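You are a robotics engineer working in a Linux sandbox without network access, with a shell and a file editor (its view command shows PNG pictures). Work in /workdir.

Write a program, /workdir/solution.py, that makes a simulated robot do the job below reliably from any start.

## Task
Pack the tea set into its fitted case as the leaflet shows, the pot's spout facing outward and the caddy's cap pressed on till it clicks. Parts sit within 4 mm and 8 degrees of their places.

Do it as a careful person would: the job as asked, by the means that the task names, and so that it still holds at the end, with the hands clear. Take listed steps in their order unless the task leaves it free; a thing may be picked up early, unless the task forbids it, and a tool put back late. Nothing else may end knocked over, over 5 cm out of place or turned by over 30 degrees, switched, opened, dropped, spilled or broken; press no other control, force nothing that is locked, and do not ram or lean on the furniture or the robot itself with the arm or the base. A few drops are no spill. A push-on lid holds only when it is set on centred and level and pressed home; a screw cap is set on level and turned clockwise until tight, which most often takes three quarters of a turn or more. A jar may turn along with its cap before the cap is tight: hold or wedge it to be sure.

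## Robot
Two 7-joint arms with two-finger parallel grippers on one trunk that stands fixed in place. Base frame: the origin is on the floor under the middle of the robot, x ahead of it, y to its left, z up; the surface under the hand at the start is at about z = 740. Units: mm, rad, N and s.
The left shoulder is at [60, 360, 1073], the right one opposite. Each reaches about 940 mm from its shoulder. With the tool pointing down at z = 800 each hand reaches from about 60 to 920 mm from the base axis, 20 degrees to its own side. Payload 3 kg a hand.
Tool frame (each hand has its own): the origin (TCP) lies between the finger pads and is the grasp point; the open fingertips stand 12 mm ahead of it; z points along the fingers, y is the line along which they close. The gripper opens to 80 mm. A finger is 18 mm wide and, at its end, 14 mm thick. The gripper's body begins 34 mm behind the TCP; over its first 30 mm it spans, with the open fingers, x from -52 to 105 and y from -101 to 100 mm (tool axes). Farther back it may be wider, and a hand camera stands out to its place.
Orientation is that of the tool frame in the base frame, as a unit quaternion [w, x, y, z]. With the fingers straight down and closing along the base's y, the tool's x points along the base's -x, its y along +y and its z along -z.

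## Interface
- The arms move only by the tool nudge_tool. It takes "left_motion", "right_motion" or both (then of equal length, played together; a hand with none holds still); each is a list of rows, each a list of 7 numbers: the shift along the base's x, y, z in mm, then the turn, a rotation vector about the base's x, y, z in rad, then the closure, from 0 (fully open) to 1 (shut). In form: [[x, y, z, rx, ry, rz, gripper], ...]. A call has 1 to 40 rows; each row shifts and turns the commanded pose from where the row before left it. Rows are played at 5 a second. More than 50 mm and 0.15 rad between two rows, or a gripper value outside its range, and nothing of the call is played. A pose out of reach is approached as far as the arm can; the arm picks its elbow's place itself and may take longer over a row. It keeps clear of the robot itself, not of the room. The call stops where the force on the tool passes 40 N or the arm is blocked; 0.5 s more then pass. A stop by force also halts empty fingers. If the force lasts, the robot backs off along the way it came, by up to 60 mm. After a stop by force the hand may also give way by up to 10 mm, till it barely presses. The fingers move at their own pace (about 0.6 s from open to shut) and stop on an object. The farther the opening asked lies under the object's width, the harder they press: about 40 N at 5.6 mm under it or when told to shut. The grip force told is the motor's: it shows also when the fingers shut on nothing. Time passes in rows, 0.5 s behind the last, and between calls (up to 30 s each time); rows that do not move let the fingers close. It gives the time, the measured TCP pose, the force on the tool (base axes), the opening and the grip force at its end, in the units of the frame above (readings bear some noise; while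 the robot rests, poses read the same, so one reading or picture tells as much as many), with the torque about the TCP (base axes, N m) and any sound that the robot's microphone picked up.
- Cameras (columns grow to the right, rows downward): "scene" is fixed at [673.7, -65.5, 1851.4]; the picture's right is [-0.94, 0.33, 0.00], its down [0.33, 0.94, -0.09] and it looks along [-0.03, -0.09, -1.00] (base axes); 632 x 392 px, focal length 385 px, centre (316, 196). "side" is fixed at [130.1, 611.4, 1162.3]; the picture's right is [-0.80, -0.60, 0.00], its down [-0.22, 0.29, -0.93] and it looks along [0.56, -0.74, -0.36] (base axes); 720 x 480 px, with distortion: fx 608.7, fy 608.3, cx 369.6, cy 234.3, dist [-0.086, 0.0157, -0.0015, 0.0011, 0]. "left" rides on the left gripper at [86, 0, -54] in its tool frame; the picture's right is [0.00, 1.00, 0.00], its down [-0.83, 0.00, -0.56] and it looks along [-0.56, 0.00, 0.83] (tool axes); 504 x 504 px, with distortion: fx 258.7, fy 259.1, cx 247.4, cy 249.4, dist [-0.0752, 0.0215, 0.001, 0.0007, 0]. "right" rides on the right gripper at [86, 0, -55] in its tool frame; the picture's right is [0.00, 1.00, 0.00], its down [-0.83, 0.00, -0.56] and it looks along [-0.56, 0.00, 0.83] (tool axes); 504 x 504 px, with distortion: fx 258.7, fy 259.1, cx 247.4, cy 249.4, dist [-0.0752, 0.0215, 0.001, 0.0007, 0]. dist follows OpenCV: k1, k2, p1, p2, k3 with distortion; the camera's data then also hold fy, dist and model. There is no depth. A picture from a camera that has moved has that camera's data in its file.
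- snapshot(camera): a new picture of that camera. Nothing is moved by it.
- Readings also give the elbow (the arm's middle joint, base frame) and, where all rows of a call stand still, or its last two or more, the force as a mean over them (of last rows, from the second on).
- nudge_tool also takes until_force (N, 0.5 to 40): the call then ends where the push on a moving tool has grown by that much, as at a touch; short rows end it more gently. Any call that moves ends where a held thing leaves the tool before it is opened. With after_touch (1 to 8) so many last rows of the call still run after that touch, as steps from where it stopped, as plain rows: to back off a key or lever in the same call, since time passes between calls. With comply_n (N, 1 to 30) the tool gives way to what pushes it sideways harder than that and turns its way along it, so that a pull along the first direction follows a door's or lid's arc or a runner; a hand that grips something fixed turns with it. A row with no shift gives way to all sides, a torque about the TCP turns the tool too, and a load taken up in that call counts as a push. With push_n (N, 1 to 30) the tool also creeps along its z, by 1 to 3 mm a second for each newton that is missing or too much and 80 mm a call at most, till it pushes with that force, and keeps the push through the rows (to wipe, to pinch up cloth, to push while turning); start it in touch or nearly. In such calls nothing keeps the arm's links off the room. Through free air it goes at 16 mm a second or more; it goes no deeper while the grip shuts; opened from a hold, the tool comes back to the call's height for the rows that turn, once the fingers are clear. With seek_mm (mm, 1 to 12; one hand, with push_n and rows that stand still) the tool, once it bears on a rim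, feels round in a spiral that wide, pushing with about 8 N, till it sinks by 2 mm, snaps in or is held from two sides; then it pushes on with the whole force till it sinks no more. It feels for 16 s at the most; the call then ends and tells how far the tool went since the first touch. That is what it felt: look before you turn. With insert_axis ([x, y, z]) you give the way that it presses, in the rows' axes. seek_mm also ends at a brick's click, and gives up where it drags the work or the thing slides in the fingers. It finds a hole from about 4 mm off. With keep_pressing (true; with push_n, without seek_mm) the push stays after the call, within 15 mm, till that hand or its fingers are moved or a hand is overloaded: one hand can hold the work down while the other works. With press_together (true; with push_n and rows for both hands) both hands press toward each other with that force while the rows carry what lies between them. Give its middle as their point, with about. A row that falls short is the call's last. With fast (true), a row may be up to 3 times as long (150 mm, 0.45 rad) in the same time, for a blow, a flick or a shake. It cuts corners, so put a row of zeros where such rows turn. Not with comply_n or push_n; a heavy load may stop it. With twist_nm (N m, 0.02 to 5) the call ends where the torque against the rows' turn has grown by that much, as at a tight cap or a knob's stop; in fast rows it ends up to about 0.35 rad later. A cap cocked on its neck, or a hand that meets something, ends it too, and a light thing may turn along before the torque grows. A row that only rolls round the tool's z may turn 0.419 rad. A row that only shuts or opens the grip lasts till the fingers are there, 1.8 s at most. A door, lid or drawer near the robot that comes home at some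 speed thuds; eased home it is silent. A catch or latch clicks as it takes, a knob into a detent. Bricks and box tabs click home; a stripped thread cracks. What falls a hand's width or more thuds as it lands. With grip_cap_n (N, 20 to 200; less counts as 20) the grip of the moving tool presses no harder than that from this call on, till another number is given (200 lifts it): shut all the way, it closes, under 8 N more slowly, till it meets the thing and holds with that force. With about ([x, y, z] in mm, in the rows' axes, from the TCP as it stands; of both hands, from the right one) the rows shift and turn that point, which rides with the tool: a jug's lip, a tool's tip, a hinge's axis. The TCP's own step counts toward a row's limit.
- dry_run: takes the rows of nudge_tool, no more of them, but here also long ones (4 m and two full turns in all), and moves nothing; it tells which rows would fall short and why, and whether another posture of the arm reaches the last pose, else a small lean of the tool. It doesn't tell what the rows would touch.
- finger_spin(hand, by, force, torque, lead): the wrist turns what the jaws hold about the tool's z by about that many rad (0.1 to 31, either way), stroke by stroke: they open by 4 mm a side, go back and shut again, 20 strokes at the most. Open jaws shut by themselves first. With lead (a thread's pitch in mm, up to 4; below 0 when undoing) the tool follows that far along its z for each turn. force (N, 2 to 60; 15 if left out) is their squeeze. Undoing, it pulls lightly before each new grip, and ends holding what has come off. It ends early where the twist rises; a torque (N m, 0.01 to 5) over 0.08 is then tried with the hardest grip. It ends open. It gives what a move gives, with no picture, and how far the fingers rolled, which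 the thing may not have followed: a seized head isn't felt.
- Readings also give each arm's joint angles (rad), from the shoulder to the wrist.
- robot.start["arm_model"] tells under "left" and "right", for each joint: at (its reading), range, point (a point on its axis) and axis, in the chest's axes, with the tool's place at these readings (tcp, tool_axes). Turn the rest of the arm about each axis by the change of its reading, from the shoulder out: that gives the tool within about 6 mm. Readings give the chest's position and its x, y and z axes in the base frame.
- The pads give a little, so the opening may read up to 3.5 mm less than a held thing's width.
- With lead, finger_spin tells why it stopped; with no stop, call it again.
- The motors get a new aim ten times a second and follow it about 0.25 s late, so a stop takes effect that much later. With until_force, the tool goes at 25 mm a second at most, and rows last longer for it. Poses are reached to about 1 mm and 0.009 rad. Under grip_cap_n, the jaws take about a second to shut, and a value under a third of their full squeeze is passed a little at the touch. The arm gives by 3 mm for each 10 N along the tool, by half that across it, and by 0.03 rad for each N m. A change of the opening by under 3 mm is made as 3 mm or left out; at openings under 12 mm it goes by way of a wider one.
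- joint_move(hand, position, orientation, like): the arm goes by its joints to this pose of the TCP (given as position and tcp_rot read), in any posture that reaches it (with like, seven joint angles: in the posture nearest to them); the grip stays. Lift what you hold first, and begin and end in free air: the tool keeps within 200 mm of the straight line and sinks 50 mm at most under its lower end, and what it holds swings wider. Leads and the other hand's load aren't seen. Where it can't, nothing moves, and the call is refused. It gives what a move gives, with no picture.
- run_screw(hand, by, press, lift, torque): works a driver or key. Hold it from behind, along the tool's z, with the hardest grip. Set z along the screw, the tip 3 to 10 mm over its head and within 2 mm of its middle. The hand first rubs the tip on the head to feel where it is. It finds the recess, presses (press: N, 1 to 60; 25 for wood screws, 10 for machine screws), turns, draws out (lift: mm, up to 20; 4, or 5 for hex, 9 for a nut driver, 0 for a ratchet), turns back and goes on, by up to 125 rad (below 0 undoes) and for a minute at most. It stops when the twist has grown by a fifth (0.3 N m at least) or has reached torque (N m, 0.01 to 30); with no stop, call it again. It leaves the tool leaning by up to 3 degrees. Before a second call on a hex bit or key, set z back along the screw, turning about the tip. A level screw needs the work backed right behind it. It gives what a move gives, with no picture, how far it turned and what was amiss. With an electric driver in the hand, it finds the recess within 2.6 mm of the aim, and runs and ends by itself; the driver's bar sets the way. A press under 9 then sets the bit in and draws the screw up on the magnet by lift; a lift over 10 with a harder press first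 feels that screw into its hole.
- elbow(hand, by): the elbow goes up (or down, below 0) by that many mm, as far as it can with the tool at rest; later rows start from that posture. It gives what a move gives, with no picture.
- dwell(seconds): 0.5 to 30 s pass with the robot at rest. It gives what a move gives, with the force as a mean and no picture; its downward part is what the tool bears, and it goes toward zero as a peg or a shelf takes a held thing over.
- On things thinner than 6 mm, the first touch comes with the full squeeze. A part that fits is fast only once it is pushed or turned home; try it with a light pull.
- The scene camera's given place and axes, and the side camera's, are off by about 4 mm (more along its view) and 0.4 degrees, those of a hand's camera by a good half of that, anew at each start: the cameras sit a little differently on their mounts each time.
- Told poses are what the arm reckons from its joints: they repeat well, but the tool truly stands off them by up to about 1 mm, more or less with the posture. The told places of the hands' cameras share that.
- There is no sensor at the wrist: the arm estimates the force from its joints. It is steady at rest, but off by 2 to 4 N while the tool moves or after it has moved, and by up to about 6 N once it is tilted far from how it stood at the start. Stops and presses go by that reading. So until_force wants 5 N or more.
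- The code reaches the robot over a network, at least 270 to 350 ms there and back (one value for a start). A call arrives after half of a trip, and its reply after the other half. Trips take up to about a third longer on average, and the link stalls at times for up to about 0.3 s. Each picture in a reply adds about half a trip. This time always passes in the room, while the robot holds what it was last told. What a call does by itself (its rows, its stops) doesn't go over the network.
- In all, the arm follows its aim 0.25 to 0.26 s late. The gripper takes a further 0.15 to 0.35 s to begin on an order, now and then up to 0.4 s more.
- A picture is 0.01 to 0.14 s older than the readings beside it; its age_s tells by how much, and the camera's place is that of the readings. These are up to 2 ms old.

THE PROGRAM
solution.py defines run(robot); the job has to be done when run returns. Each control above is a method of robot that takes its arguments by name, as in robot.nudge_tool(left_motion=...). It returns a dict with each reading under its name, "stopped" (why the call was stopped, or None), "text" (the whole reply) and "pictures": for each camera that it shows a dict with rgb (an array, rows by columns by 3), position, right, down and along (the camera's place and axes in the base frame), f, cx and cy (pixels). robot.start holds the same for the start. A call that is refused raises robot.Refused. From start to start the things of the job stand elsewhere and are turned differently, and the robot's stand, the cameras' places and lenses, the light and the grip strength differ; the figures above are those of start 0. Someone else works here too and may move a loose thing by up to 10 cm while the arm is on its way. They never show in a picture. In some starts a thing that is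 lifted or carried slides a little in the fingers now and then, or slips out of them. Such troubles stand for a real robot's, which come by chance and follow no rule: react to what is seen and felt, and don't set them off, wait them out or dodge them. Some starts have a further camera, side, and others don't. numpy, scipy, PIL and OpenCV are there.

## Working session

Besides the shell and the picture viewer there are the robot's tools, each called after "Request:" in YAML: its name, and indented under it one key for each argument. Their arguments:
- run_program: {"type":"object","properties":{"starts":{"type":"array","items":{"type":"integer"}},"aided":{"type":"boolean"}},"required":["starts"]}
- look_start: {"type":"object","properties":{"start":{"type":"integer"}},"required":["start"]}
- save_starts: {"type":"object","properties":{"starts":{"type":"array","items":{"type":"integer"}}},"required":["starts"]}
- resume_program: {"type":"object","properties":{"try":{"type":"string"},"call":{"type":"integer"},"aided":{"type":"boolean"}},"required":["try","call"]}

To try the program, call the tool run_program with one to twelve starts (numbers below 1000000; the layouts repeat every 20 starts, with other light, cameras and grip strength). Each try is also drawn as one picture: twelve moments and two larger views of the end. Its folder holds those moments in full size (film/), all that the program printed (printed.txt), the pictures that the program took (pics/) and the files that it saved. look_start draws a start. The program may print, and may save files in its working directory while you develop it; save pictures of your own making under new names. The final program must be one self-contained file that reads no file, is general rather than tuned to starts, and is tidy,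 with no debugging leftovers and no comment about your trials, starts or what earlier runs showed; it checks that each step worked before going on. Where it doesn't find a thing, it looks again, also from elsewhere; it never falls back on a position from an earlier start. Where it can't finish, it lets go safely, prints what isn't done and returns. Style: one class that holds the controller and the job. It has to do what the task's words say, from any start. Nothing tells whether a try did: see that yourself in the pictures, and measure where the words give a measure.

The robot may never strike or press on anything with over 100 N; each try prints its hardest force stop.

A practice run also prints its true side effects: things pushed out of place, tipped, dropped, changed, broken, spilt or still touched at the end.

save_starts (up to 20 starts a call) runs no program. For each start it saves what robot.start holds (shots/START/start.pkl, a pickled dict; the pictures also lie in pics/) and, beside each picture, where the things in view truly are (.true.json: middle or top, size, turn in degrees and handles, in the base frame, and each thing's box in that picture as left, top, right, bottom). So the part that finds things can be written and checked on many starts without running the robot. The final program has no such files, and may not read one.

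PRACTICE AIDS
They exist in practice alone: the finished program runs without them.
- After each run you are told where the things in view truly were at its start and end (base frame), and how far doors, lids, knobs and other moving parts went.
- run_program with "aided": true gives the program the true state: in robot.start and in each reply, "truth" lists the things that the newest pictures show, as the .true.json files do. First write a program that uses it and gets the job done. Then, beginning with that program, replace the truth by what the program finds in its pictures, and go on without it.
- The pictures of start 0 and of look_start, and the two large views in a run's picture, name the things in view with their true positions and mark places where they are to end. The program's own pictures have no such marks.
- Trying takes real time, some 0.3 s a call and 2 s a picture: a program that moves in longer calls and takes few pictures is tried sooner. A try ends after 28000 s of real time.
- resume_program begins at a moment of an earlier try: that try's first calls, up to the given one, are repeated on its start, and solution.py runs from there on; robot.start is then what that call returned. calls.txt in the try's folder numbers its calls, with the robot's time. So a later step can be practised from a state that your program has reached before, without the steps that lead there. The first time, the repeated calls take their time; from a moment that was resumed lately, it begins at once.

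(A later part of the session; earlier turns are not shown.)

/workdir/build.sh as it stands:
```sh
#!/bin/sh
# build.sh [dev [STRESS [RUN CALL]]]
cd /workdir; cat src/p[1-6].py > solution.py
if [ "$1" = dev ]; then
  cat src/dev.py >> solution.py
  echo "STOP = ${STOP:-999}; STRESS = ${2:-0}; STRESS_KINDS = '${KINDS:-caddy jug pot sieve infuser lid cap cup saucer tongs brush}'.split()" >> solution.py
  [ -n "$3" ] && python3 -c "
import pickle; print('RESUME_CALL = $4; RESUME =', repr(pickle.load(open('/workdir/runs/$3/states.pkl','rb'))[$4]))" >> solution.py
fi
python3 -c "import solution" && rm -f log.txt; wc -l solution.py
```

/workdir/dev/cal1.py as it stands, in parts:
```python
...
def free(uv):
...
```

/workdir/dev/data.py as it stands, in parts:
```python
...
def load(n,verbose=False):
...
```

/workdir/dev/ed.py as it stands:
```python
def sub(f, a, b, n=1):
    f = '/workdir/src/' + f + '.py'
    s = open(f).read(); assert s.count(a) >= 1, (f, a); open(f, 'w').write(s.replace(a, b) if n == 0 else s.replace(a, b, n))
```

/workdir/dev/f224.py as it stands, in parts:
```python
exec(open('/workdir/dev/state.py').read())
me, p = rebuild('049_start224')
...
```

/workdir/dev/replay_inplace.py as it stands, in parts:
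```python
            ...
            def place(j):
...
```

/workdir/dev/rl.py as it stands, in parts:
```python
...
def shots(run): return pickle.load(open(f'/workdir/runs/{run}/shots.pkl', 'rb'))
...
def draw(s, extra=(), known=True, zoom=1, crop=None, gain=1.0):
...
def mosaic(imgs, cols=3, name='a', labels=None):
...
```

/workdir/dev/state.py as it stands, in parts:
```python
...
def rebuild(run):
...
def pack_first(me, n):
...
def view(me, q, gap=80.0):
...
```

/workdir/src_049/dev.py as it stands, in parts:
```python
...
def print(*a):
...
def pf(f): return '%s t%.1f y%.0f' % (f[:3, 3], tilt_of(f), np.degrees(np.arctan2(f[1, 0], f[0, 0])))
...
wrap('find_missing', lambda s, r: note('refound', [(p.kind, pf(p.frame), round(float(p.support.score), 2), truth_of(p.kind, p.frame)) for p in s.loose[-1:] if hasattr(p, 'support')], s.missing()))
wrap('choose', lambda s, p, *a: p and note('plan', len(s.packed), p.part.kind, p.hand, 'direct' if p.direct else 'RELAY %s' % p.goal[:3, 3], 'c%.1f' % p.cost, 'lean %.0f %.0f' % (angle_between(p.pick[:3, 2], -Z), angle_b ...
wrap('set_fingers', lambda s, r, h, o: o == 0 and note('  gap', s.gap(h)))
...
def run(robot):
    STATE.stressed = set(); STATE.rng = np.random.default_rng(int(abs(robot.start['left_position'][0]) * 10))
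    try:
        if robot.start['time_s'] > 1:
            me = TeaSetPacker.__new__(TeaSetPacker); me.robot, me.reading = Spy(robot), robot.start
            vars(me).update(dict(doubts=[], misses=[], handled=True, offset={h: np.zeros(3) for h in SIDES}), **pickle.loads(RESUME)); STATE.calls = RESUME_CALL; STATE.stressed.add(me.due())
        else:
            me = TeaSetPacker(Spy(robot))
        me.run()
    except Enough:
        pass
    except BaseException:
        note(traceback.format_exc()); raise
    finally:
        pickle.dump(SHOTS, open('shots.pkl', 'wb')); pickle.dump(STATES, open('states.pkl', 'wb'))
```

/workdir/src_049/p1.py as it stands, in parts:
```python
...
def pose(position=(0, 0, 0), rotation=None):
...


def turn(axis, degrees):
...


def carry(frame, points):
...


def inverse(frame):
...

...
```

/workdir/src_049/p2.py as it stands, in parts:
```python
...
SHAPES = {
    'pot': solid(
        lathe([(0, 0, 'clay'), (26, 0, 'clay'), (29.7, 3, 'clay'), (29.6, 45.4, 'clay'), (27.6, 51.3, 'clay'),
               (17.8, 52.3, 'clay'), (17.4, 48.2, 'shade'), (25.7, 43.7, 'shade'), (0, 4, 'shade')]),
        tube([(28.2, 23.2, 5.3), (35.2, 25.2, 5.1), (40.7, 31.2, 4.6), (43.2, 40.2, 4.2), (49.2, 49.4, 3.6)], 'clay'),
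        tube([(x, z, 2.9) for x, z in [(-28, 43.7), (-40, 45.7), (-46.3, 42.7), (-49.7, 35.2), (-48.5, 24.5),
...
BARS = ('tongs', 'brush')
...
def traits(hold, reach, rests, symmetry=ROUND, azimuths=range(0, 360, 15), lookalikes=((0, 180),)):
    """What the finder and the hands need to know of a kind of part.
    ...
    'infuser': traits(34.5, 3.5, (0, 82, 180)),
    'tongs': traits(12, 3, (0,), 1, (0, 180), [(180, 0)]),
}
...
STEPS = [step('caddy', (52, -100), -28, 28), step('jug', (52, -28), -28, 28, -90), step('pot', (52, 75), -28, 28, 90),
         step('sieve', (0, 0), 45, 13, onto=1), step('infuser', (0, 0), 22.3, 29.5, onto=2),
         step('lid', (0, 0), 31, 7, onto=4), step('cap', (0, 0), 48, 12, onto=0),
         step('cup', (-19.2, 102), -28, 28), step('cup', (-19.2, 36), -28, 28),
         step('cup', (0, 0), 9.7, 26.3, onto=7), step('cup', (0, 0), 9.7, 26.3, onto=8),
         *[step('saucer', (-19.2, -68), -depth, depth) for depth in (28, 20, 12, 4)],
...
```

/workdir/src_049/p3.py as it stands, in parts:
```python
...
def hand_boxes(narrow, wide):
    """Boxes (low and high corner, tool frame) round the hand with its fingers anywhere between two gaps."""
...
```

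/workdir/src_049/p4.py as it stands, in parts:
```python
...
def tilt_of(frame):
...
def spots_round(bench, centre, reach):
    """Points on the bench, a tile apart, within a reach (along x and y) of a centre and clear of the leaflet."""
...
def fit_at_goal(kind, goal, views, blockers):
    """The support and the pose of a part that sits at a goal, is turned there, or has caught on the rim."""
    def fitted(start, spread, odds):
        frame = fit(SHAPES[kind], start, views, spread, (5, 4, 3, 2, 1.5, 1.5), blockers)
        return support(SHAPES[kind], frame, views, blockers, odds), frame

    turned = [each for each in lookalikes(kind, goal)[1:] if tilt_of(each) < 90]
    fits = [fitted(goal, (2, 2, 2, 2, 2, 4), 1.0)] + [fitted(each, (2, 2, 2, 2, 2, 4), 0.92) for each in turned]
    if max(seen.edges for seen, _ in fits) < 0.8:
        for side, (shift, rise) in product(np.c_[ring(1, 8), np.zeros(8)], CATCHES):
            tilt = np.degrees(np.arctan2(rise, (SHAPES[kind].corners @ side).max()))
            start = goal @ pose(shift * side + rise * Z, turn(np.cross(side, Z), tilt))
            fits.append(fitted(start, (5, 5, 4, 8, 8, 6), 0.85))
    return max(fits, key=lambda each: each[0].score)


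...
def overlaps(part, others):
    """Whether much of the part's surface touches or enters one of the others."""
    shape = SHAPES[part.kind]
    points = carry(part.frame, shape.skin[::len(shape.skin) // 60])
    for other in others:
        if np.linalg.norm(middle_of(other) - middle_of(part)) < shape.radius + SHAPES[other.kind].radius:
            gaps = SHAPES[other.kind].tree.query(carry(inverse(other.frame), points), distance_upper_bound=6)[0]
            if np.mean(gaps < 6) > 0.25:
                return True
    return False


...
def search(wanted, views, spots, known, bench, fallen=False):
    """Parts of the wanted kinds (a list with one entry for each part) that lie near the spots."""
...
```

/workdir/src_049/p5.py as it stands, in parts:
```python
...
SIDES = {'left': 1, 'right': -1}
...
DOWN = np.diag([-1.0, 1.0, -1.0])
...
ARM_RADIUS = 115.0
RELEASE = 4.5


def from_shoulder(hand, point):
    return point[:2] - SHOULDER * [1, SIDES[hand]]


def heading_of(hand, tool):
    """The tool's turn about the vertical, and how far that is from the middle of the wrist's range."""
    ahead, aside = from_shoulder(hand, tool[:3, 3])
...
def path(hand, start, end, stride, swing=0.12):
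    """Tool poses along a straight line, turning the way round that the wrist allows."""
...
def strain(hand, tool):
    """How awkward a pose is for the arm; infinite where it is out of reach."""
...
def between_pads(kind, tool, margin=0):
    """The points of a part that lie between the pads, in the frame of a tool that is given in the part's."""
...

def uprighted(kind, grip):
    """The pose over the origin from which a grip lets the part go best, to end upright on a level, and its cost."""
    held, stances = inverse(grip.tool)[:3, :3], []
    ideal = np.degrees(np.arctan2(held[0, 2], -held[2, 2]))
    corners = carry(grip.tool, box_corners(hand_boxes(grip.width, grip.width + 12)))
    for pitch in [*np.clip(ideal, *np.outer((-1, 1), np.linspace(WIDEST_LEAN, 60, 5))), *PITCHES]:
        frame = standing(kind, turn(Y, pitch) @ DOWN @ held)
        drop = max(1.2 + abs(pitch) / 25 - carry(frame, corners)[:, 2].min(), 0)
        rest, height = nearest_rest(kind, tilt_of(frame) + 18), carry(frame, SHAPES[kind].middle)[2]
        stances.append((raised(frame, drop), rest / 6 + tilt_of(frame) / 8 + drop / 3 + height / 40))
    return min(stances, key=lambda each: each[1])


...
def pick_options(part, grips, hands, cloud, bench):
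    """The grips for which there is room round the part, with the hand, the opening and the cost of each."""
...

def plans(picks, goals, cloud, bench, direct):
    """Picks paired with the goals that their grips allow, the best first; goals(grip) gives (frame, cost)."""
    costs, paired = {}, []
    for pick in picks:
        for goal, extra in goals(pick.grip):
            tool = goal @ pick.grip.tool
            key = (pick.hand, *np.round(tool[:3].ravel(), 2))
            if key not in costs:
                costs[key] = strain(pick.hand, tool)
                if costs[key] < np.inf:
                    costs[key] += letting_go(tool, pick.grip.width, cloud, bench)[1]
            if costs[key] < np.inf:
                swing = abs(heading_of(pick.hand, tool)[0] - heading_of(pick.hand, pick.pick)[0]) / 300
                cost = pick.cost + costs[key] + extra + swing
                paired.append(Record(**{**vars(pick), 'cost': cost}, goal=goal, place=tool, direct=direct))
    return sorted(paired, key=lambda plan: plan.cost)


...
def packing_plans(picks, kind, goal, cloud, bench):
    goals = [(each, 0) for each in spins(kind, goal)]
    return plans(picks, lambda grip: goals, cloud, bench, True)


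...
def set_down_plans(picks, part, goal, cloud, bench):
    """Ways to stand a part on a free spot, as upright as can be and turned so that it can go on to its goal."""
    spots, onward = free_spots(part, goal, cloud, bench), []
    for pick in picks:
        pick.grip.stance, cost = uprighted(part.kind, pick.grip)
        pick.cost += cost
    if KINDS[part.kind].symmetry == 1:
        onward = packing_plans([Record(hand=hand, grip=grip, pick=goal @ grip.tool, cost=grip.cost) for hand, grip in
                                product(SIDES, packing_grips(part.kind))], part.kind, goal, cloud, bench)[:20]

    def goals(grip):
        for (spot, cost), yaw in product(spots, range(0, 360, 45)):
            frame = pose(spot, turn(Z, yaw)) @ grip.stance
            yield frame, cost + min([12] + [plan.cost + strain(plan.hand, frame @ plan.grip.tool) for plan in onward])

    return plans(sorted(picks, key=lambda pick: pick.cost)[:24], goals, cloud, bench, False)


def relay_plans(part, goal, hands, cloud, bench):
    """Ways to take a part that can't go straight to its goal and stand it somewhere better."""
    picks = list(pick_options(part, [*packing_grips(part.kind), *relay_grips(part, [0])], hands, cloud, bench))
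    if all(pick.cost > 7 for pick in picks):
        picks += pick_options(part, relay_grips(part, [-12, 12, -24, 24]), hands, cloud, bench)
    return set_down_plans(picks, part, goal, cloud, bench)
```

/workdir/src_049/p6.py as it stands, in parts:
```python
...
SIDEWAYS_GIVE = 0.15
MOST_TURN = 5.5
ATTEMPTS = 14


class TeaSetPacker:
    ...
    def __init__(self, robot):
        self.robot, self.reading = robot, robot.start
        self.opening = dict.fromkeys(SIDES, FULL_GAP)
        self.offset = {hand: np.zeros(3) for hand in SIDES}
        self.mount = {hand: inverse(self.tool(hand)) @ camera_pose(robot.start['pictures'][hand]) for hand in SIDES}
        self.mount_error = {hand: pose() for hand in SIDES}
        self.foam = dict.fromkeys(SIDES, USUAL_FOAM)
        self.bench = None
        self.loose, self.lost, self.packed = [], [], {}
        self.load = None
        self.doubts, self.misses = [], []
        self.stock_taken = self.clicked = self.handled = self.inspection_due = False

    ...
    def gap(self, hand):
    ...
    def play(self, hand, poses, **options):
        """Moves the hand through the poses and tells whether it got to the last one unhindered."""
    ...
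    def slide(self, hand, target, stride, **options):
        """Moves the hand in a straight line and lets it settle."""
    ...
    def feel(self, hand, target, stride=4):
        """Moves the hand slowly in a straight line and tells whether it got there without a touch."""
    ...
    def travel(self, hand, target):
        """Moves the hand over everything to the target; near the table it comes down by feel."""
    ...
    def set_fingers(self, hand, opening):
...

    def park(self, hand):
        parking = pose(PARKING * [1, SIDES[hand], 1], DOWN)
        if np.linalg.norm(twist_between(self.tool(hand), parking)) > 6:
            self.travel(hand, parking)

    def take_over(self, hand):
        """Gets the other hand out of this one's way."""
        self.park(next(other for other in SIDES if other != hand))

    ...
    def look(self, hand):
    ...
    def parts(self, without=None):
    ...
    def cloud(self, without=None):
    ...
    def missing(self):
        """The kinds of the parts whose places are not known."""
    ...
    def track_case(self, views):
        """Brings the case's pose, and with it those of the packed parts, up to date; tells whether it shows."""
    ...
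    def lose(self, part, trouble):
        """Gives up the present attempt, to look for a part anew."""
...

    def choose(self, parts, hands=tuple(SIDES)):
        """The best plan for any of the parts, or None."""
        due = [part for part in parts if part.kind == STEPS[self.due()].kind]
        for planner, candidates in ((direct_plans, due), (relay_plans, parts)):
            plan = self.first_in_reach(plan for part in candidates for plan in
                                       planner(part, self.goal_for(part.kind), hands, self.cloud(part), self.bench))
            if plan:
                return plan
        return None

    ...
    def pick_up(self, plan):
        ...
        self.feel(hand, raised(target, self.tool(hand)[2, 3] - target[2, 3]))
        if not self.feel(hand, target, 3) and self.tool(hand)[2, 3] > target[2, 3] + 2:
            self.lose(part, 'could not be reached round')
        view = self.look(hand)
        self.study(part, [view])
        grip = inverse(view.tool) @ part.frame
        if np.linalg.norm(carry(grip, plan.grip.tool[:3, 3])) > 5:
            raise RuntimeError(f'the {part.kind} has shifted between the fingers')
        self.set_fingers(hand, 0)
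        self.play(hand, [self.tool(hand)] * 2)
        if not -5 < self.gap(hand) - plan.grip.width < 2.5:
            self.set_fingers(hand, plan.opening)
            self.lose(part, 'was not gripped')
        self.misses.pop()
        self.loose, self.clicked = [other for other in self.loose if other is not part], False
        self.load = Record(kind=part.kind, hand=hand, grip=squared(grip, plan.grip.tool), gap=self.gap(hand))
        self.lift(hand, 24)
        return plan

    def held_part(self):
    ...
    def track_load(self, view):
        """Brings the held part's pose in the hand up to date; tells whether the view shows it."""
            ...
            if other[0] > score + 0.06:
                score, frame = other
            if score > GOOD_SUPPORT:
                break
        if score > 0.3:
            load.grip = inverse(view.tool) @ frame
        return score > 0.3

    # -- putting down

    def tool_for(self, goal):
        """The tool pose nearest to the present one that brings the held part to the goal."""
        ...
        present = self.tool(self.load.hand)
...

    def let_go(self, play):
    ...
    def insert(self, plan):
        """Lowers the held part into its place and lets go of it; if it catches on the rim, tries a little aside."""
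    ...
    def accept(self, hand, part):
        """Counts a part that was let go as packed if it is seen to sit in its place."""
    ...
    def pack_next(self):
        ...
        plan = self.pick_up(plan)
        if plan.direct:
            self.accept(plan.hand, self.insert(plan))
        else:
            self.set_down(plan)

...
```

```bash
cd /workdir && nproc && cat > /tmp/e1.py <<'EOF'
import sys, glob; sys.path.insert(0, '/workdir/dev')
from ed import sub
def where(a):
    hits = [f[-5:-3] for f in sorted(glob.glob('/workdir/src/p[1-6].py')) if a in open(f).read()]
    assert len(hits) == 1, (a, hits); return hits[0]
def rep(a, b): sub(where(a), a, b)
rep('''    """Whether much of the part's surface touches or enters one of the others."""
    shape = SHAPES[part.kind]
    points = carry(part.frame, shape.skin[::len(shape.skin) // 60])
''', '''    """Whether much of the part's surface touches or enters one of the others; its underside may rest on them."""
    shape = SHAPES[part.kind]
    some = slice(None, None, len(shape.skin) // 60)
    points, exposed = carry(part.frame, shape.skin[some]), shape.normals[some] @ part.frame[2, :3] > -0.7
''')
rep("if np.mean(gaps < 6) > 0.25:", "if np.mean(exposed & (gaps < 6)) > 0.25:")
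rep("'tongs': traits(12, 3, (0,), 1, (0, 180), [(180, 0)]),",
    "'tongs': traits(12, 3, (0, 90), 1, (0, 180), list(product((0, 180), (0, 90, 180)))[1:]),")
rep("if tilt_of(each) < 90]", "if tilt_of(each) < 45]")
rep('''RELEASE = 4.5

''', '''RELEASE = 4.5
MEETING = np.array([500.0, 0.0, 1000.0])
GIVING_END, TAKING_END = 22.0, -42.0


def other_hand(hand):
    return next(other for other in SIDES if other != hand)

''')
rep('''def uprighted(kind, grip):''', '''def end_grips(kind, end):
    """Ways to hold a bar at a place along it, leaning outward; upright is the like grip from its top."""
    middle = pose(SHAPES[kind].middle * Z)
    for roll, azimuth in product(range(0, 360, 90), (0, 180)):
        leaning = pose((end, 0, 9.3), turn(Y, np.copysign(20, end)) @ turn(Z, azimuth) @ DOWN)
        tool = middle @ pose(rotation=turn(X, roll)) @ leaning
        yield Record(tool=tool, upright=middle @ leaning, width=np.ptp(between_pads(kind, tool)[:, 1]), cost=0)


def uprighted(kind, grip):''')
rep("def plans(picks, goals, cloud, bench, direct):", "def plans(picks, goals, cloud, bench, way):")
rep("goal=goal, place=tool, direct=direct))", "goal=goal, place=tool, way=way))")
rep("return plans(picks, lambda grip: goals, cloud, bench, True)", "return plans(picks, lambda grip: goals, cloud, bench, 'pack')")
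rep("[:24], goals, cloud, bench, False)", "[:24], goals, cloud, bench, 'relay')")
rep('''def relay_plans(part, goal, hands, cloud, bench):''', '''def reaching_in(hand, tool):
    """How well a tool points down and toward the other hand, with its camera on the robot's side."""
    return tool[:3, 2] @ (0, -SIDES[hand], -1) - tool[0, 0]


def passing_plans(part, _goal, hands, cloud, bench):
    """Ways to take a bar and hold it out to the other hand."""
    frames = [pose(MEETING, turn(Z, yaw) @ turn(X, roll)) for yaw, roll in product((0, 180), range(45, 360, 90))]
    for pick in pick_options(part, end_grips(part.kind, GIVING_END), hands, cloud, bench):
        goal = max(frames, key=lambda frame: reaching_in(pick.hand, frame @ pick.grip.tool))
        yield Record(**vars(pick), goal=goal, place=goal @ pick.grip.tool, way='pass')


def relay_plans(part, goal, hands, cloud, bench):''')
rep('''MOST_TURN = 5.5
''', '''MOST_TURN = 5.5
WIDEST_UPRIGHT_BAR = 13.55
''')
rep('''        self.load = None
        self.doubts''', '''        self.load = self.rolled = None
        self.doubts''')
rep("self.park(next(other for other in SIDES if other != hand))", "self.park(other_hand(hand))")
rep('''    def choose(self, parts, hands=tuple(SIDES)):
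        """The best plan for any of the parts, or None."""
        due = [part for part in parts if part.kind == STEPS[self.due()].kind]
        for planner, candidates in ((direct_plans, due), (relay_plans, parts)):
''', '''    def on_its_side(self, part):
        """Whether a part is a bar that was seen or felt to lie on its side."""
        return part is self.rolled or part.kind == 'tongs' and abs(part.frame[2, 1]) > 0.7

    def choose(self, parts, hands=tuple(SIDES)):
        """The best plan for any of the parts, or None."""
        due = [part for part in parts if part.kind == STEPS[self.due()].kind and not self.on_its_side(part)]
        rolled = [part for part in parts if self.on_its_side(part)]
        for planner, candidates in ((direct_plans, due), (passing_plans, rolled), (relay_plans, parts)):
''')
rep('''        self.set_fingers(hand, 0)
        self.play(hand, [self.tool(hand)] * 2)
        if not -5 < self.gap(hand) - plan.grip.width < 2.5:
            self.set_fingers(hand, plan.opening)
            self.lose(part, 'was not gripped')
        self.misses.pop()
''', '''        if not self.grip(hand, plan.grip.width):
            self.lose(part, 'was not gripped')
        self.misses.pop()
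        if plan.way == 'pack' and part.kind in BARS and self.gap(hand) > WIDEST_UPRIGHT_BAR:
            self.set_fingers(hand, plan.opening)
            self.rolled = part
            raise RuntimeError(f'the {part.kind} lies on its side')
''')
rep('''    def park(self, hand):''', '''    def grip(self, hand, width):
        """Shuts the fingers and tells whether they hold something of that width; if not, they open again."""
        opening = self.opening[hand]
        self.set_fingers(hand, 0)
        self.play(hand, [self.tool(hand)] * 2)
        holding = max(width - 5, width / 2) < self.gap(hand) < width + 2.5
        if not holding:
            self.set_fingers(hand, opening)
        return holding

    def park(self, hand):''')
rep('''    # -- putting down
''', '''    def hand_over(self, plan):
        """Rights a bar: the other hand takes it in the air, across the two faces that the first leaves free."""
        giver, taker, kind, apart = plan.hand, other_hand(plan.hand), self.load.kind, pose(-130 * Z)
        self.travel(giver, plan.place)
        self.track_load(self.look(giver))
        frame = self.held_part().frame
        grip = max(end_grips(kind, TAKING_END), key=lambda each: reaching_in(taker, frame @ each.tool))
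        target, self.opening[taker] = frame @ grip.tool, grip.width + 24
        self.travel(taker, target @ apart)
        try:
            if not (self.feel(taker, target) and self.grip(taker, grip.width)):
                raise RuntimeError(f'the {taker} hand did not get hold of the {kind}')
            self.load = Record(kind=kind, hand=taker, grip=inverse(grip.upright), gap=self.gap(taker))
            self.set_fingers(giver, plan.grip.width + 24)
        finally:
            empty = other_hand(self.load.hand) if self.load else taker
            self.slide(empty, self.tool(empty) @ apart, 15)

    # -- putting down
''')
rep('''        if plan.direct:
            self.accept(plan.hand, self.insert(plan))
''', '''        if plan.way == 'pack':
            self.accept(plan.hand, self.insert(plan))
        elif plan.way == 'pass':
            self.hand_over(plan)
''')
s = open('/workdir/src/dev.py').read()
s = s.replace("'direct' if p.direct else 'RELAY %s' % p.goal[:3, 3]", "'direct' if p.way == 'pack' else '%s %s' % (p.way.upper(), p.goal[:3, 3])")
s = s.replace("dict(doubts=[], misses=[],", "dict(rolled=None, doubts=[], misses=[],")
open('/workdir/src/dev.py', 'w').write(s)
EOF
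python3 /tmp/e1.py && cat > dev/f229.py <<'EOF'
exec(open('/workdir/dev/state.py').read())
import time
me, p = rebuild('049_start229')
pack_first(me, 15)
me.loose = [q for q in me.loose if q.kind != 'tongs']; me.rolled = None
by = {q.call: q for q in p}
for calls, at in (((597, 600, 603, 606), (580, -330)), ((634, 637, 640, 643), (480, -350))):
    near = [view(me, by[c]) for c in calls]
    me.track_case(near); t = time.time()
    f = search(me.missing(), near, spots_round(me.bench, at, (162, 162)), me.parts(), me.bench)
    print([(pf(q.frame), q.still, q.support) for q in f], time.time() - t)
    for pl in passing_plans(f[0], None, SIDES, me.cloud(), me.bench):
        taker = other_hand(pl.hand)
        g = max(end_grips('tongs', TAKING_END), key=lambda each: reaching_in(taker, pl.goal @ each.tool)); T = pl.goal @ g.tool
        bx = hand_boxes(g.width, g.width + 24); A = hand_boxes(15, 39)
        pts = np.vstack([np.array(list(product(*[np.linspace(l, h, 12) for l, h in zip(*b)]))) for b in A])
        d = min(np.linalg.norm(np.maximum(np.maximum(lo - carry(inverse(T) @ pl.place, pts), carry(inverse(T) @ pl.place, pts) - hi), 0), axis=1).min() for lo, hi in bx)
        print(pl.hand, 'c%.1f' % pl.cost, 'w', pl.grip.width, pl.opening, 'place', pl.place[:3, 3], pl.place[:3, 2] * 10, heading_of(pl.hand, pl.place), 'strain %.1f' % strain(pl.hand, pl.place), '| taker', T[:3, 3], T[:3, 2] * 10, 'w%.1f' % g.width, 'strain %.1f' % strain(taker, T), 'gap between hands %.1f' % d)
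state = {k: v for k, v in vars(me).items() if k not in ('robot', 'reading')}
state['lost'] = [Record(kind='tongs', frame=pose((580, -330, 800)))]; state['opening'] = dict(left=80., right=0.); state['handled'] = True
pickle.dump({594: pickle.dumps(state)}, open('/workdir/runs/049_start229/states.pkl', 'wb'))
EOF
python3 dev/f229.py; sed -n 588,598p runs/049_start229/calls.txt; python3 dev/f224.py;  sed -n 486,498p runs/049_start224/calls.txt
```

```text
2
[('[ 515.5 -349.4  750.4] t90.0 y65', True, namespace(edges=np.float64(0.7228421189897419), colour=np.float32(0.7986342), seen=np.float64(1689.818568437217), score=np.float64(0.7164821273838402)))] 2.1877970695495605
[('[ 466.1 -353.2  747.4] t90.0 y-133', True, namespace(edges=np.float64(0.8215320208315635), colour=np.float32(0.90141845), seen=np.float64(1819.917195571879), score=np.float64(0.814816197173574)))] 2.246776580810547
right c2.1 w 15.0 31.0 place [ 478.    -1.3 1011.9] [ 3.4  6.6 -6.6] (np.float64(-8.35459224426387), np.float64(-93.99075441890994)) strain 2.8 | taker [ 542.    11.9 1011.9] [-3.4 -6.6 -6.6] w10.4 strain 2.2 gap between hands 21.6
588 1174.6 s nudge_tool
589 1174.9 s snapshot
590 1176.6 s nudge_tool
591 1177.8 s nudge_tool
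592 1179.7 s nudge_tool
593 1183.2 s nudge_tool
594 1185.4 s nudge_tool
595 1185.8 s dry_run
596 1189.2 s nudge_tool
597 1189.5 s snapshot
598 1190.0 s dry_run
[ 623.5 -100.   787.4] t0.0 y0 ['cup', 'cup', 'cup', 'cup', 'jug', 'lid', 'pot', 'cap', 'caddy', 'saucer', 'saucer', 'saucer', 'saucer', 'sieve', 'brush', 'infuser', 'tongs']
[ 623.2 -100.4  787.2] t0.0 y-0
true [ 600.8 -178.3  786.9] t0.0 y9 namespace(edges=np.float64(0.7914598394996551), colour=np.float32(0.9652852), seen=np.float64(1460.5759011765435), score=np.float64(0.7834142367061772)) overlaps False
in_place [ 598.3 -176.6  791.1] t10.5 y0 namespace(edges=np.float64(0.43646567593785107), colour=np.float32(0.89161944), seen=np.float64(679.5518988473914), score=np.float64(0.3629835545102725)) False
False [('[ 600.8 -178.3  786.9] t0.0 y9', namespace(edges=np.float64(0.7907660132308308), colour=np.float32(0.96268904), seen=np.float64(1460.5858869851556), score=np.float64(0.782727517943581)))]
True [('[ 600.8 -178.3  786.9] t0.0 y-81', namespace(edges=np.float64(0.7907699053434175), colour=np.float32(0.96027166), seen=np.float64(1460.585815057304), score=np.float64(0.7827313700992368)))]
486 924.1 s snapshot
487 925.8 s nudge_tool
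488 929.2 s nudge_tool
489 929.5 s snapshot
490 931.6 s nudge_tool
491 932.8 s nudge_tool
492 934.6 s nudge_tool
493 938.9 s nudge_tool
494 941.1 s nudge_tool
495 941.5 s dry_run
496 943.7 s nudge_tool
497 944.0 s snapshot
498 944.4 s dry_run
```

```bash
cd /workdir && ./build.sh dev 0 049_start229 594
```

```text
2098 solution.py
```

Request:
resume_program:
  try: "049_start229"
  call: 594
  aided: true

```text
start 229: the program ran to its end; ended at 1453 s after 144 calls; force stops 0; side effects: none; picture: runs/051_start229/film.png
truly, at the start (base frame, mm): small clay pot middle [769.0, 127.0, 775.0], turned 179.0 degrees; steel infuser middle [805.0, 219.0, 768.0], turned -18.0 degrees; clay pot lid middle [678.0, 50.0, 761.0], turned -90.0 degrees; pale green serving jug middle [765.0, -355.0, 778.0], turned -90.0 degrees; bamboo sieve middle [706.0, -529.0, 760.0], turned -91.0 degrees; blue tea caddy middle [790.0, -587.0, 775.0], turned -30.0 degrees; pale green tasting cup middle [675.0, 140.0, 767.0], turned -90.0 degrees; pale green tasting cup middle [731.0, 226.0, 767.0], turned -173.0 degrees; pale green tasting cup middle [680.0, -355.0, 767.0], turned -90.0 degrees; pale green tasting cup middle [685.0, -440.0, 767.0], turned -90.0 degrees; square bamboo saucer middle [595.0, 55.0, 753.0], turned -96.0 degrees; square bamboo saucer middle [590.0, 140.0, 753.0], turned -92.0 degrees; square bamboo saucer middle [573.0, 265.0, 753.0], turned -38.0 degrees; square bamboo saucer middle [595.0, -355.0, 753.0], turned -84.0 degrees; bamboo tongs middle [490.0, -560.0, 747.0], turned 148.0 degrees; bamboo pot brush middle [572.0, -480.0, 756.0], turned -90.0 degrees
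truly, at the end (base frame, mm): small clay pot middle [725.0, -75.0, 785.0], turned -91.0 degrees; steel infuser middle [725.0, -74.0, 800.0], turned -26.0 degrees; clay pot lid middle [725.0, -73.0, 824.0], turned -92.0 degrees; pale green serving jug middle [725.0, -178.0, 788.0], turned -91.0 degrees; bamboo sieve middle [725.0, -178.0, 815.0], turned -98.0 degrees; blue tea caddy middle [725.0, -250.0, 789.0], turned -42.0 degrees; pale green tasting cup middle [654.0, -49.0, 787.0], turned -88.0 degrees; pale green tasting cup middle [654.0, -115.0, 787.0], turned -175.0 degrees; pale green tasting cup middle [654.0, -115.0, 777.0], turned -89.0 degrees; pale green tasting cup middle [654.0, -48.0, 777.0], turned -85.0 degrees; square bamboo saucer middle [653.0, -218.0, 787.0], turned -180.0 degrees; square bamboo saucer middle [654.0, -219.0, 779.0], turned -180.0 degrees; square bamboo saucer middle [653.0, -218.0, 771.0], turned -90.0 degrees; square bamboo saucer middle [654.0, -218.0, 763.0], turned 179.0 degrees; bamboo tongs middle [598.0, -81.0, 782.0], turned -92.0 degrees; bamboo pot brush middle [596.0, -220.0, 782.0], turned -91.0 degrees
The tea set is packed.
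```

```bash
cd /workdir; cut -c1-190 runs/051_start229/log.txt | grep -v "case #" | head -70
```

```text
1185.4 -- attempt at call 594 [-16 -37   2 152   2  65 -15] [ 68  24 -58 137  36  36 -53]
1199.2   near [ 580.  -330.   807.5] #3 []
1199.2 refound [('tongs', '[ 515.5 -348.9  750.3] t90.0 y-115', 0.67, '| truth d[-0.7 -0.1  0.3] t77 y-114.0')] []
1199.2 plan 15 tongs right PASS [ 500.    0. 1000.] c1.5 lean 20 48 tilt 90 135 w15 open 31 head 65 -8 call 607
1214.1   study #5 True [ 529.3 -355.4  750.7] t90.0 y-115 s0.76 e0.81 | truth d[-0.5 -0.2  0.7] t77 y-114.0
1214.1 plan 15 tongs right PASS [ 500.    0. 1000.] c1.6 lean 21 48 tilt 90 45 w15 open 31 head 65 -8 call 614
1222.1   study #6 True [ 529.3 -355.4  750.6] t90.0 y-115 s0.66 e0.72 | truth d[-0.5 -0.3  0.6] t77 y-114.0
1227.5   study #7 True [ 530.1 -355.   751.6] t97.1 y-115 s0.65 e0.72 | truth d[0.3 0.2 0.6] t77 y-114.0
1229.5   gap 14.4
1239.9   armroom 406 sink 28 [ 63.5  -1.9 -19.3 137.5 100.4  13.9 -42.7]
1239.9   armroom 406 sink 28 [ 63.5  -1.9 -19.3 137.5 100.4  13.9 -42.7]
1241.5   load #8 [-0.5 -0.2  0.2 -0.3 -1.9 -0.4] e0.91 gap 14.4 err [ 129.  -103.7 -229.9   34.5   36.2   86.7]
1246.7   armroom 434 sink 30 [  3.6  12.4  10.1 103.7  44.4  81.6 -10.6]
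1246.7   armroom 434 sink 30 [  3.6  12.4  10.1 103.7  44.4  81.6 -10.6]
1257.7   gap 9.0
1263.2 -- attempt at call 633 [ 10  15  15 113  50  65 -13] [ 51 -30 -13 156  57  14  -5]
1269.2    stop 637 left stopped in row 12 (left hand): the held thing left the tool; the commanded pose is now the measured one [503.5, 47.4, 957.4] [1.3, 1.6, 1.4] gap 0.0 []
1274.8 PRINT Setback: the tongs slipped out of the fingers.
1274.8 -- attempt at call 638 [ 22  13  10 110   9  74  28] [  3 -37 -15 151 -10  66  -4]
1288.2   near [461.5  47.3 948.2] #12 []
1288.2 refound [('tongs', '[465.8  21.5 741.1] t0.0 y-172', 0.64, '| truth d[-0.2 -0.5  1.6] t0 y-172.0')] []
1295.5 plan 15 tongs right direct c6.7 lean 0 0 tilt 0 0 w14 open 30 head 8 90 call 652
1308.7   study #14 True [466.8  21.1 740.7] t0.0 y-172 s0.69 e0.85 | truth d[ 0.8 -0.9  1.2] t0 y-172.0
1308.7 plan 15 tongs right direct c6.7 lean 0 0 tilt 0 0 w14 open 30 head 8 90 call 659
1316.5   study #15 True [466.9  21.2 740.6] t0.0 y-172 s0.31 e0.80 | truth d[ 0.9 -0.8  1.1] t0 y-172.0
1321.8   study #16 True [466.6  21.2 740.6] t0.0 y-172 s0.44 e0.88 | truth d[ 0.6 -0.8  1.1] t0 y-172.0
1323.7   gap 12.6
1331.5   load #17 [ 0.3 -0.4 -0.3 -0.1 -0.   0.1] e0.84 gap 12.6 err [ -0.8   0.8 -25.4  -0.5   0.4   0.2]
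1334.1   load #18 [ 0.1  0.  -0.1 -0.1  0.   0. ] e0.87 gap 12.6 err [  0.2   0.5 -16.3  -0.   -0.2  -0.2]
1338.6   load #19 [-0.2  0.  -0.  -0.1  0.  -0. ] e0.85 gap 12.6 err [ 0.5 -0.8 -4.6  0.   0.2  0.2]
1338.6   tipping [0.1 0.  0. ]
1338.6   release [-0.5  0.8  4.6  0.  -0.2 -0.2] [1.0, -2.5, 0.9] call 675
1356.3   inplace #20 15 True True e0.85 c0.77 s0.84 mm1335 [-75.4  69.3 -11.7] t0.2 y-92
1356.3 PACKED 16 tongs [-75.4  69.3 -11.7] t0.2 y-92 | truth d[0.2 0.  0.7] t0 y-92.0 cpu 9
1356.3 -- attempt at call 686 [  3 -38 -15 151 -10  66  -5] [ 21  21   5 121  -2  37 -33]
1356.3 plan 16 brush right direct c6.3 lean 0 0 tilt 0 0 w14 open 30 head 90 90 call 687
1367.5   study #24 True [ 572.1 -480.5  748.9] t0.0 y-90 s0.82 e0.87 | truth d[ 0.1 -0.5  0.4] t0 y-90.0
1367.5 plan 16 brush right direct c6.3 lean 0 0 tilt 0 0 w14 open 30 head 90 90 call 694
1375.4   study #25 True [ 572.  -480.4  749.1] t0.0 y-90 s0.81 e0.86 | truth d[-0.  -0.4  0.6] t0 y-90.0
1380.8   study #26 True [ 572.1 -480.   749. ] t0.0 y-90 s0.77 e0.82 | truth d[0.1 0.  0.5] t0 y-90.0
1382.8   gap 12.9
1389.8   load #27 [-0.1 -0.3  0.1 -0.  -0.1  0.1] e0.77 gap 12.9 err [  0.3   0.5 -25.6  -0.2   0.    0. ]
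1392.4   load #28 [ 0.1  0.  -0.2  0.  -0.   0.3] e0.74 gap 12.9 err [ -0.2  -0.2 -16.9   0.2   0.    0.3]
1397.1   load #29 [-0.1 -0.   0.   0.  -0.2 -0.3] e0.84 gap 12.9 err [-0.3 -0.6 -5.1  0.1  0.  -0.5]
1397.1   tipping [-0.  -0.2  0. ]
1397.1   release [0.3 0.6 5.1 0.1 0.  0.5] [-0.3, -2.7, 2.3] call 710
1414.7   inplace #30 16 True True e0.83 c0.90 s0.81 mm585 [-77.5 -70.7 -11. ] t0.8 y-91
1414.7 PACKED 17 brush [-77.5 -70.7 -11. ] t0.8 y-91 | truth d[ 0.1 -0.9  1.3] t0 y-91.0 cpu 11
1414.7 -- attempt at call 721 [  3 -38 -15 151 -10  66  -5] [ 15  15  -2 130   4  34 -50]
1433.0   inplace #33 3 True True e0.84 c0.75 s0.83 mm983 [ 51.9 -27.5  17.6] t0.2 y-90
1433.0   inplace #36 5 True True e0.56 c0.79 s0.54 mm489 [51.7 76.8 25.6] t0.4 y90
1433.0   inplace #35 9 True True e0.74 c0.84 s0.73 mm683 [-19.7 101.7 -18. ] t1.6 y-2
1433.0   inplace #36 10 True True e0.76 c0.85 s0.74 mm828 [-19.1  34.5 -17.5] t0.9 y0
1433.0   inplace #33 14 True True e0.90 c0.94 s0.89 mm798 [-19.9 -67.6  -4. ] t0.4 y-0
1433.0   inplace #35 15 True True e0.85 c0.71 s0.81 mm1287 [-75.6  69.  -11.3] t0.9 y-92
1433.0   inplace #33 16 True True e0.79 c0.92 s0.77 mm501 [-77.4 -70.6 -11.6] t0.4 y-90
1447.6   inplace #37 3 True True e0.91 c0.86 s0.87 mm388 [ 51.9 -27.5  17.5] t0.1 y-90
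1447.6   LIP #37 -0.8 yaw -90.9 | truth d[ 0.3  0.2 -0.1] t0 y-91.0
1452.7 PRINT The tea set is packed.
```

View /workdir/runs/051_start229/film.png

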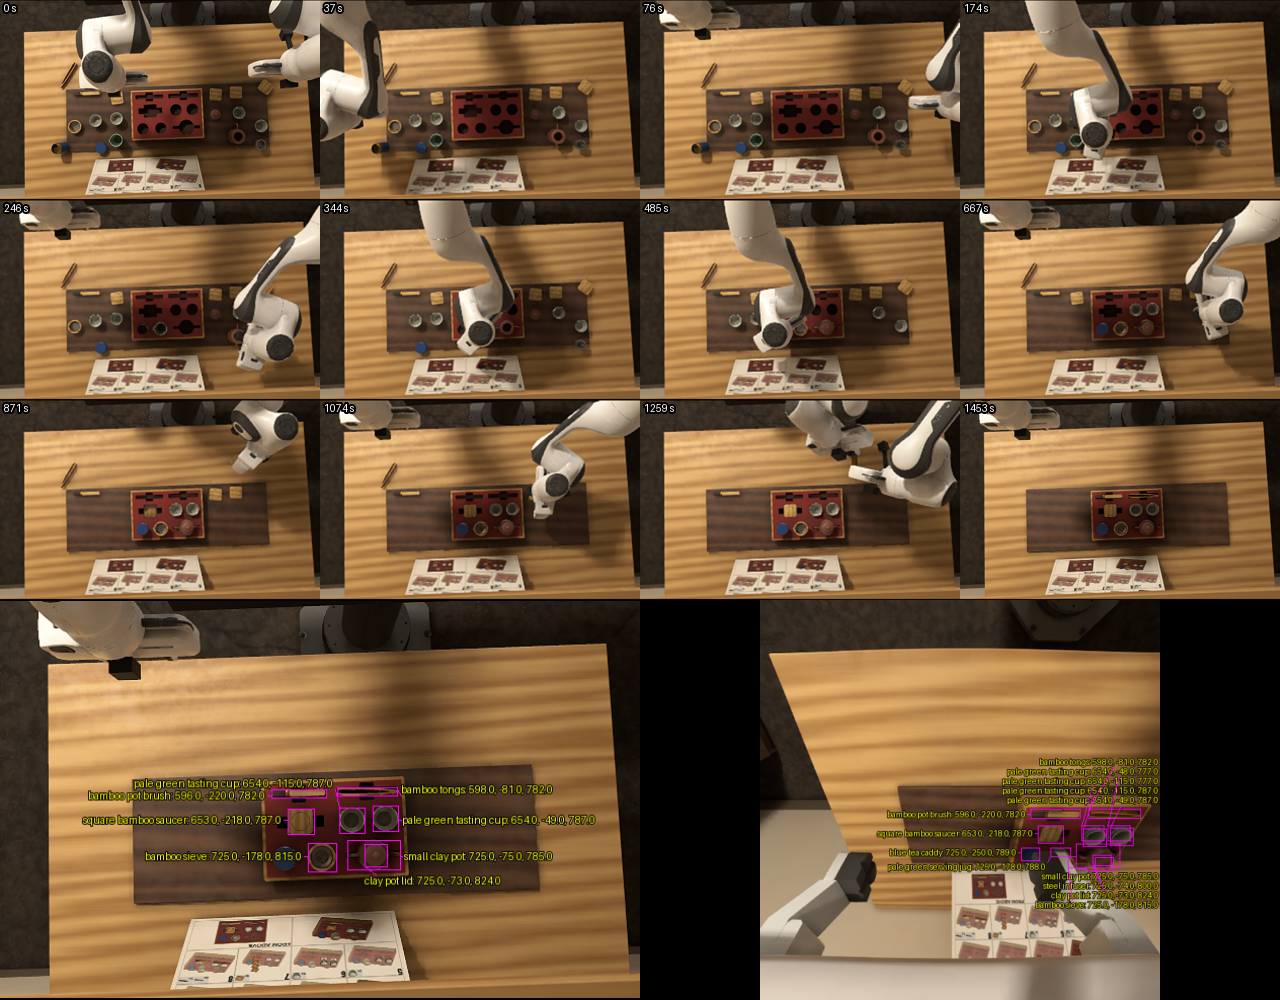

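```bash
cd /workdir && cat > dev/rep.py <<'EOF'
import sys, glob; sys.path.insert(0, '/workdir/dev')
from ed import sub
def where(a):
    hits = [f[-5:-3] for f in sorted(glob.glob('/workdir/src/p[1-6].py')) if a in open(f).read()]
    assert len(hits) == 1, (a, hits); return hits[0]
def rep(a, b): sub(where(a), a, b)
EOF
cat > /tmp/e2.py <<'EOF'
exec(open('/workdir/dev/rep.py').read())
rep("MEETING = np.array([500.0, 0.0, 1000.0])", "MEETING = np.array([510.0, 0.0, 960.0])")
rep('''            self.slide(empty, self.tool(empty) @ apart, 15)
''', '''            self.slide(empty, self.tool(empty) @ apart, 15)
        self.track_load(self.look(taker))
''')
EOF
python3 /tmp/e2.py; STOP=2 ./build.sh dev 0 049_start229 594
```

```text
2099 solution.py
```

Request:
resume_program:
  try: "049_start229"
  call: 594
  aided: true

```text
start 229: the program ran to its end; ended at 1362 s after 87 calls; force stops 0; side effects: none; picture: runs/052_start229/film.png
truly, at the start (base frame, mm): small clay pot middle [769.0, 127.0, 775.0], turned 179.0 degrees; steel infuser middle [805.0, 219.0, 768.0], turned -18.0 degrees; clay pot lid middle [678.0, 50.0, 761.0], turned -90.0 degrees; pale green serving jug middle [765.0, -355.0, 778.0], turned -90.0 degrees; bamboo sieve middle [706.0, -529.0, 760.0], turned -91.0 degrees; blue tea caddy middle [790.0, -587.0, 775.0], turned -30.0 degrees; pale green tasting cup middle [675.0, 140.0, 767.0], turned -90.0 degrees; pale green tasting cup middle [731.0, 226.0, 767.0], turned -173.0 degrees; pale green tasting cup middle [680.0, -355.0, 767.0], turned -90.0 degrees; pale green tasting cup middle [685.0, -440.0, 767.0], turned -90.0 degrees; square bamboo saucer middle [595.0, 55.0, 753.0], turned -96.0 degrees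; square bamboo saucer middle [590.0, 140.0, 753.0], turned -92.0 degrees; square bamboo saucer middle [573.0, 265.0, 753.0], turned -38.0 degrees; square bamboo saucer middle [595.0, -355.0, 753.0], turned -84.0 degrees; bamboo tongs middle [490.0, -560.0, 747.0], turned 148.0 degrees; bamboo pot brush middle [572.0, -480.0, 756.0], turned -90.0 degrees
truly, at the end (base frame, mm): small clay pot middle [725.0, -75.0, 785.0], turned -91.0 degrees; clay pot lid middle [725.0, -73.0, 824.0], turned -92.0 degrees; pale green serving jug middle [725.0, -178.0, 788.0], turned -91.0 degrees; bamboo sieve middle [725.0, -178.0, 815.0], turned -98.0 degrees; pale green tasting cup middle [654.0, -49.0, 787.0], turned -88.0 degrees; pale green tasting cup middle [654.0, -115.0, 787.0], turned -175.0 degrees; pale green tasting cup middle [654.0, -115.0, 777.0], turned -89.0 degrees; pale green tasting cup middle [654.0, -48.0, 777.0], turned -85.0 degrees; square bamboo saucer middle [653.0, -218.0, 787.0], turned -180.0 degrees; square bamboo saucer middle [653.0, -218.0, 771.0], turned -90.0 degrees; square bamboo saucer middle [654.0, -218.0, 763.0], turned 179.0 degrees; bamboo tongs middle [597.0, -83.0, 782.0], turned -90.0 degrees; bamboo pot brush middle [572.0, -480.0, 756.0], turned -90.0 degrees; blue caddy cap middle [725.0, -250.0, 815.0], turned 27.0 degrees; fitted tea case middle [670.0, -150.0, 768.0], turned -90.0 degrees; long tea board middle [680.0, -150.0, 744.0], turned -90.0 degrees
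```

```bash
cd /workdir; cut -c1-190 runs/052_start229/log.txt | grep -v "case #" | head -40; python3 - <<'EOF'
exec(open('/workdir/dev/rl.py').read())
S = shots('052_start229')
mosaic([draw(s, known=False) for s in S[7:13]], 3, 'a', list(range(7, 13)))
for i, s in enumerate(S[7:12]):
    T = [t for t in s['truth'] if t['name'].endswith('tongs')]
    print(i + 7, s['hand'], T and (T[0]['centre'], T[0]['tilt'], T[0]['yaw']), s['load'] and carry(s['tool'] @ s['load'][1], (0, 0, 7.5)))
EOF
```

```text
1185.4 -- attempt at call 594 [-16 -37   2 152   2  65 -15] [ 68  24 -58 137  36  36 -53]
1199.2   near [ 580.  -330.   807.5] #3 []
1199.2 refound [('tongs', '[ 529.1 -355.3  750.3] t90.0 y-115', 0.67, '| truth d[-0.7 -0.1  0.3] t77 y-114.0')] []
1199.2 plan 15 tongs right PASS [510.   0. 960.] c1.5 lean 20 48 tilt 90 45 w15 open 31 head 65 -8 call 607
1215.7   study #5 True [ 516.1 -349.3  750.7] t84.5 y-115 s0.88 e0.91 | truth d[-0.1 -0.4  1.5] t77 y-114.0
1215.7 plan 15 tongs right PASS [510.   0. 960.] c2.8 lean 22 48 tilt 85 135 w15 open 31 head 66 -8 call 614
1223.9   study #6 True [ 515.8 -349.1  750.6] t90.0 y-115 s0.68 e0.73 | truth d[-0.4 -0.3  0.6] t77 y-114.0
1229.4   study #7 True [ 516.7 -348.9  749.6] t81.3 y-115 s0.71 e0.79 | truth d[0.4 0.  0.7] t77 y-114.0
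1231.4   gap 14.4
1241.8   armroom 369 sink 29 [ 60.2   4.8 -19.  135.9 112.7  17.9 -55.9]
1241.8   armroom 369 sink 29 [ 60.2   4.8 -19.  135.9 112.7  17.9 -55.9]
1243.5   load #8 [-0.8 -0.1  0.2 -0.  -0.  -0.1] e0.62 gap 14.4 err [ 100.2  -93.9 -179.1 -100.5 -100.7   41.6]
1248.7   armroom 378 sink 29 [  3.4  17.4  11.5 104.8  45.3  76.6 -12. ]
1248.7   armroom 378 sink 29 [  3.4  17.4  11.5 104.8  45.3  76.6 -12. ]
1259.7   gap 9.0
1265.2   load #9 [-0.8  0.6  0.5 -0.1 -0.2  1.7] e0.71 gap 9.0 err [  43.5  -42.7 -170.7   35.    36.2   86.2]
1265.2 -- attempt at call 634 [ 10  22  16 111  50  61 -14] [ 60 -24 -22 155  75  12 -26]
1283.5   load #10 [ 0.  -0.2  0.3 -0.  -0.1 -0.4] e0.68 gap 9.0 err [ 94.  -89.   10.5   0.3   0.3  91.7]
1286.0    stop 642 left stopped in row 9 (left hand): the force on the tool changed by as much as was asked; the commanded pose now lies on the row's line, as far along as the tool got [505.
1288.7   release [-92.4  87.  -33.9  -0.7   0.  -92. ] [3.9, 2.0, 0.7] call 642
1298.8 plan 15 tongs right direct c6.9 lean 1 0 tilt 1 0 w14 open 30 head -2 90 call 647
1311.9   study #12 True [464.1  46.8 740.4] t0.0 y178 s0.52 e0.83 | truth d[ 3.1 -0.2  0.9] t180 y178.0
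1311.9 plan 15 tongs right direct c6.8 lean 0 0 tilt 0 0 w14 open 30 head -2 90 call 654
1321.3   study #13 True [462.3  46.8 740.7] t0.0 y178 s0.27 e0.82 | truth d[ 1.3 -0.2  1.2] t180 y178.0
1326.6   study #14 True [461.9  46.9 740.2] t0.0 y178 s0.37 e0.87 | truth d[ 0.9 -0.1  0.7] t180 y178.0
1328.6   gap 12.6
1336.8   load #15 [ 0.3 -0.4 -0.3 -0.1  0.  -0.2] e0.84 gap 12.6 err [ -1.1   0.9 -26.5   0.1  -0.2  -0.5]
1339.4   load #16 [ 0.1  0.  -0.1 -0.1  0.   0. ] e0.87 gap 12.6 err [  0.2   0.7 -16.1   0.1  -0.4   0.1]
1343.8   load #17 [-0.1  0.  -0.  -0.1  0.1  0. ] e0.83 gap 12.6 err [-0.1  0.2 -5.5  0.2  0.1  0.1]
1343.8   tipping [0.1 0.1 0. ]
1343.8   release [ 0.1 -0.2  5.5 -0.1 -0.  -0. ] [-1.0, -1.3, 0.4] call 670
1361.5   inplace #18 15 True True e0.85 c0.71 s0.81 mm1314 [-75.8  68.2 -11.7] t0.4 y-90
1361.5 PACKED 16 tongs [-75.8  68.2 -11.7] t0.4 y-90 | truth d[0.7 1.1 0.5] t180 y-90.0 cpu 8
7 right ([523.0, -352.0, 750.0], 77, -114.0) None
8 right ([510.0, -5.0, 955.0], 136, 178.0) [510.4  -5.3 955.5]
9 left ([510.0, -5.0, 954.0], 136, 180.0) [511.4  -4.9 957. ]
10 left ([460.0, 49.0, 770.0], 179, 178.0) [461.4  49.1 772.6]
11 right ([461.0, 47.0, 747.0], 180, 178.0) None
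```

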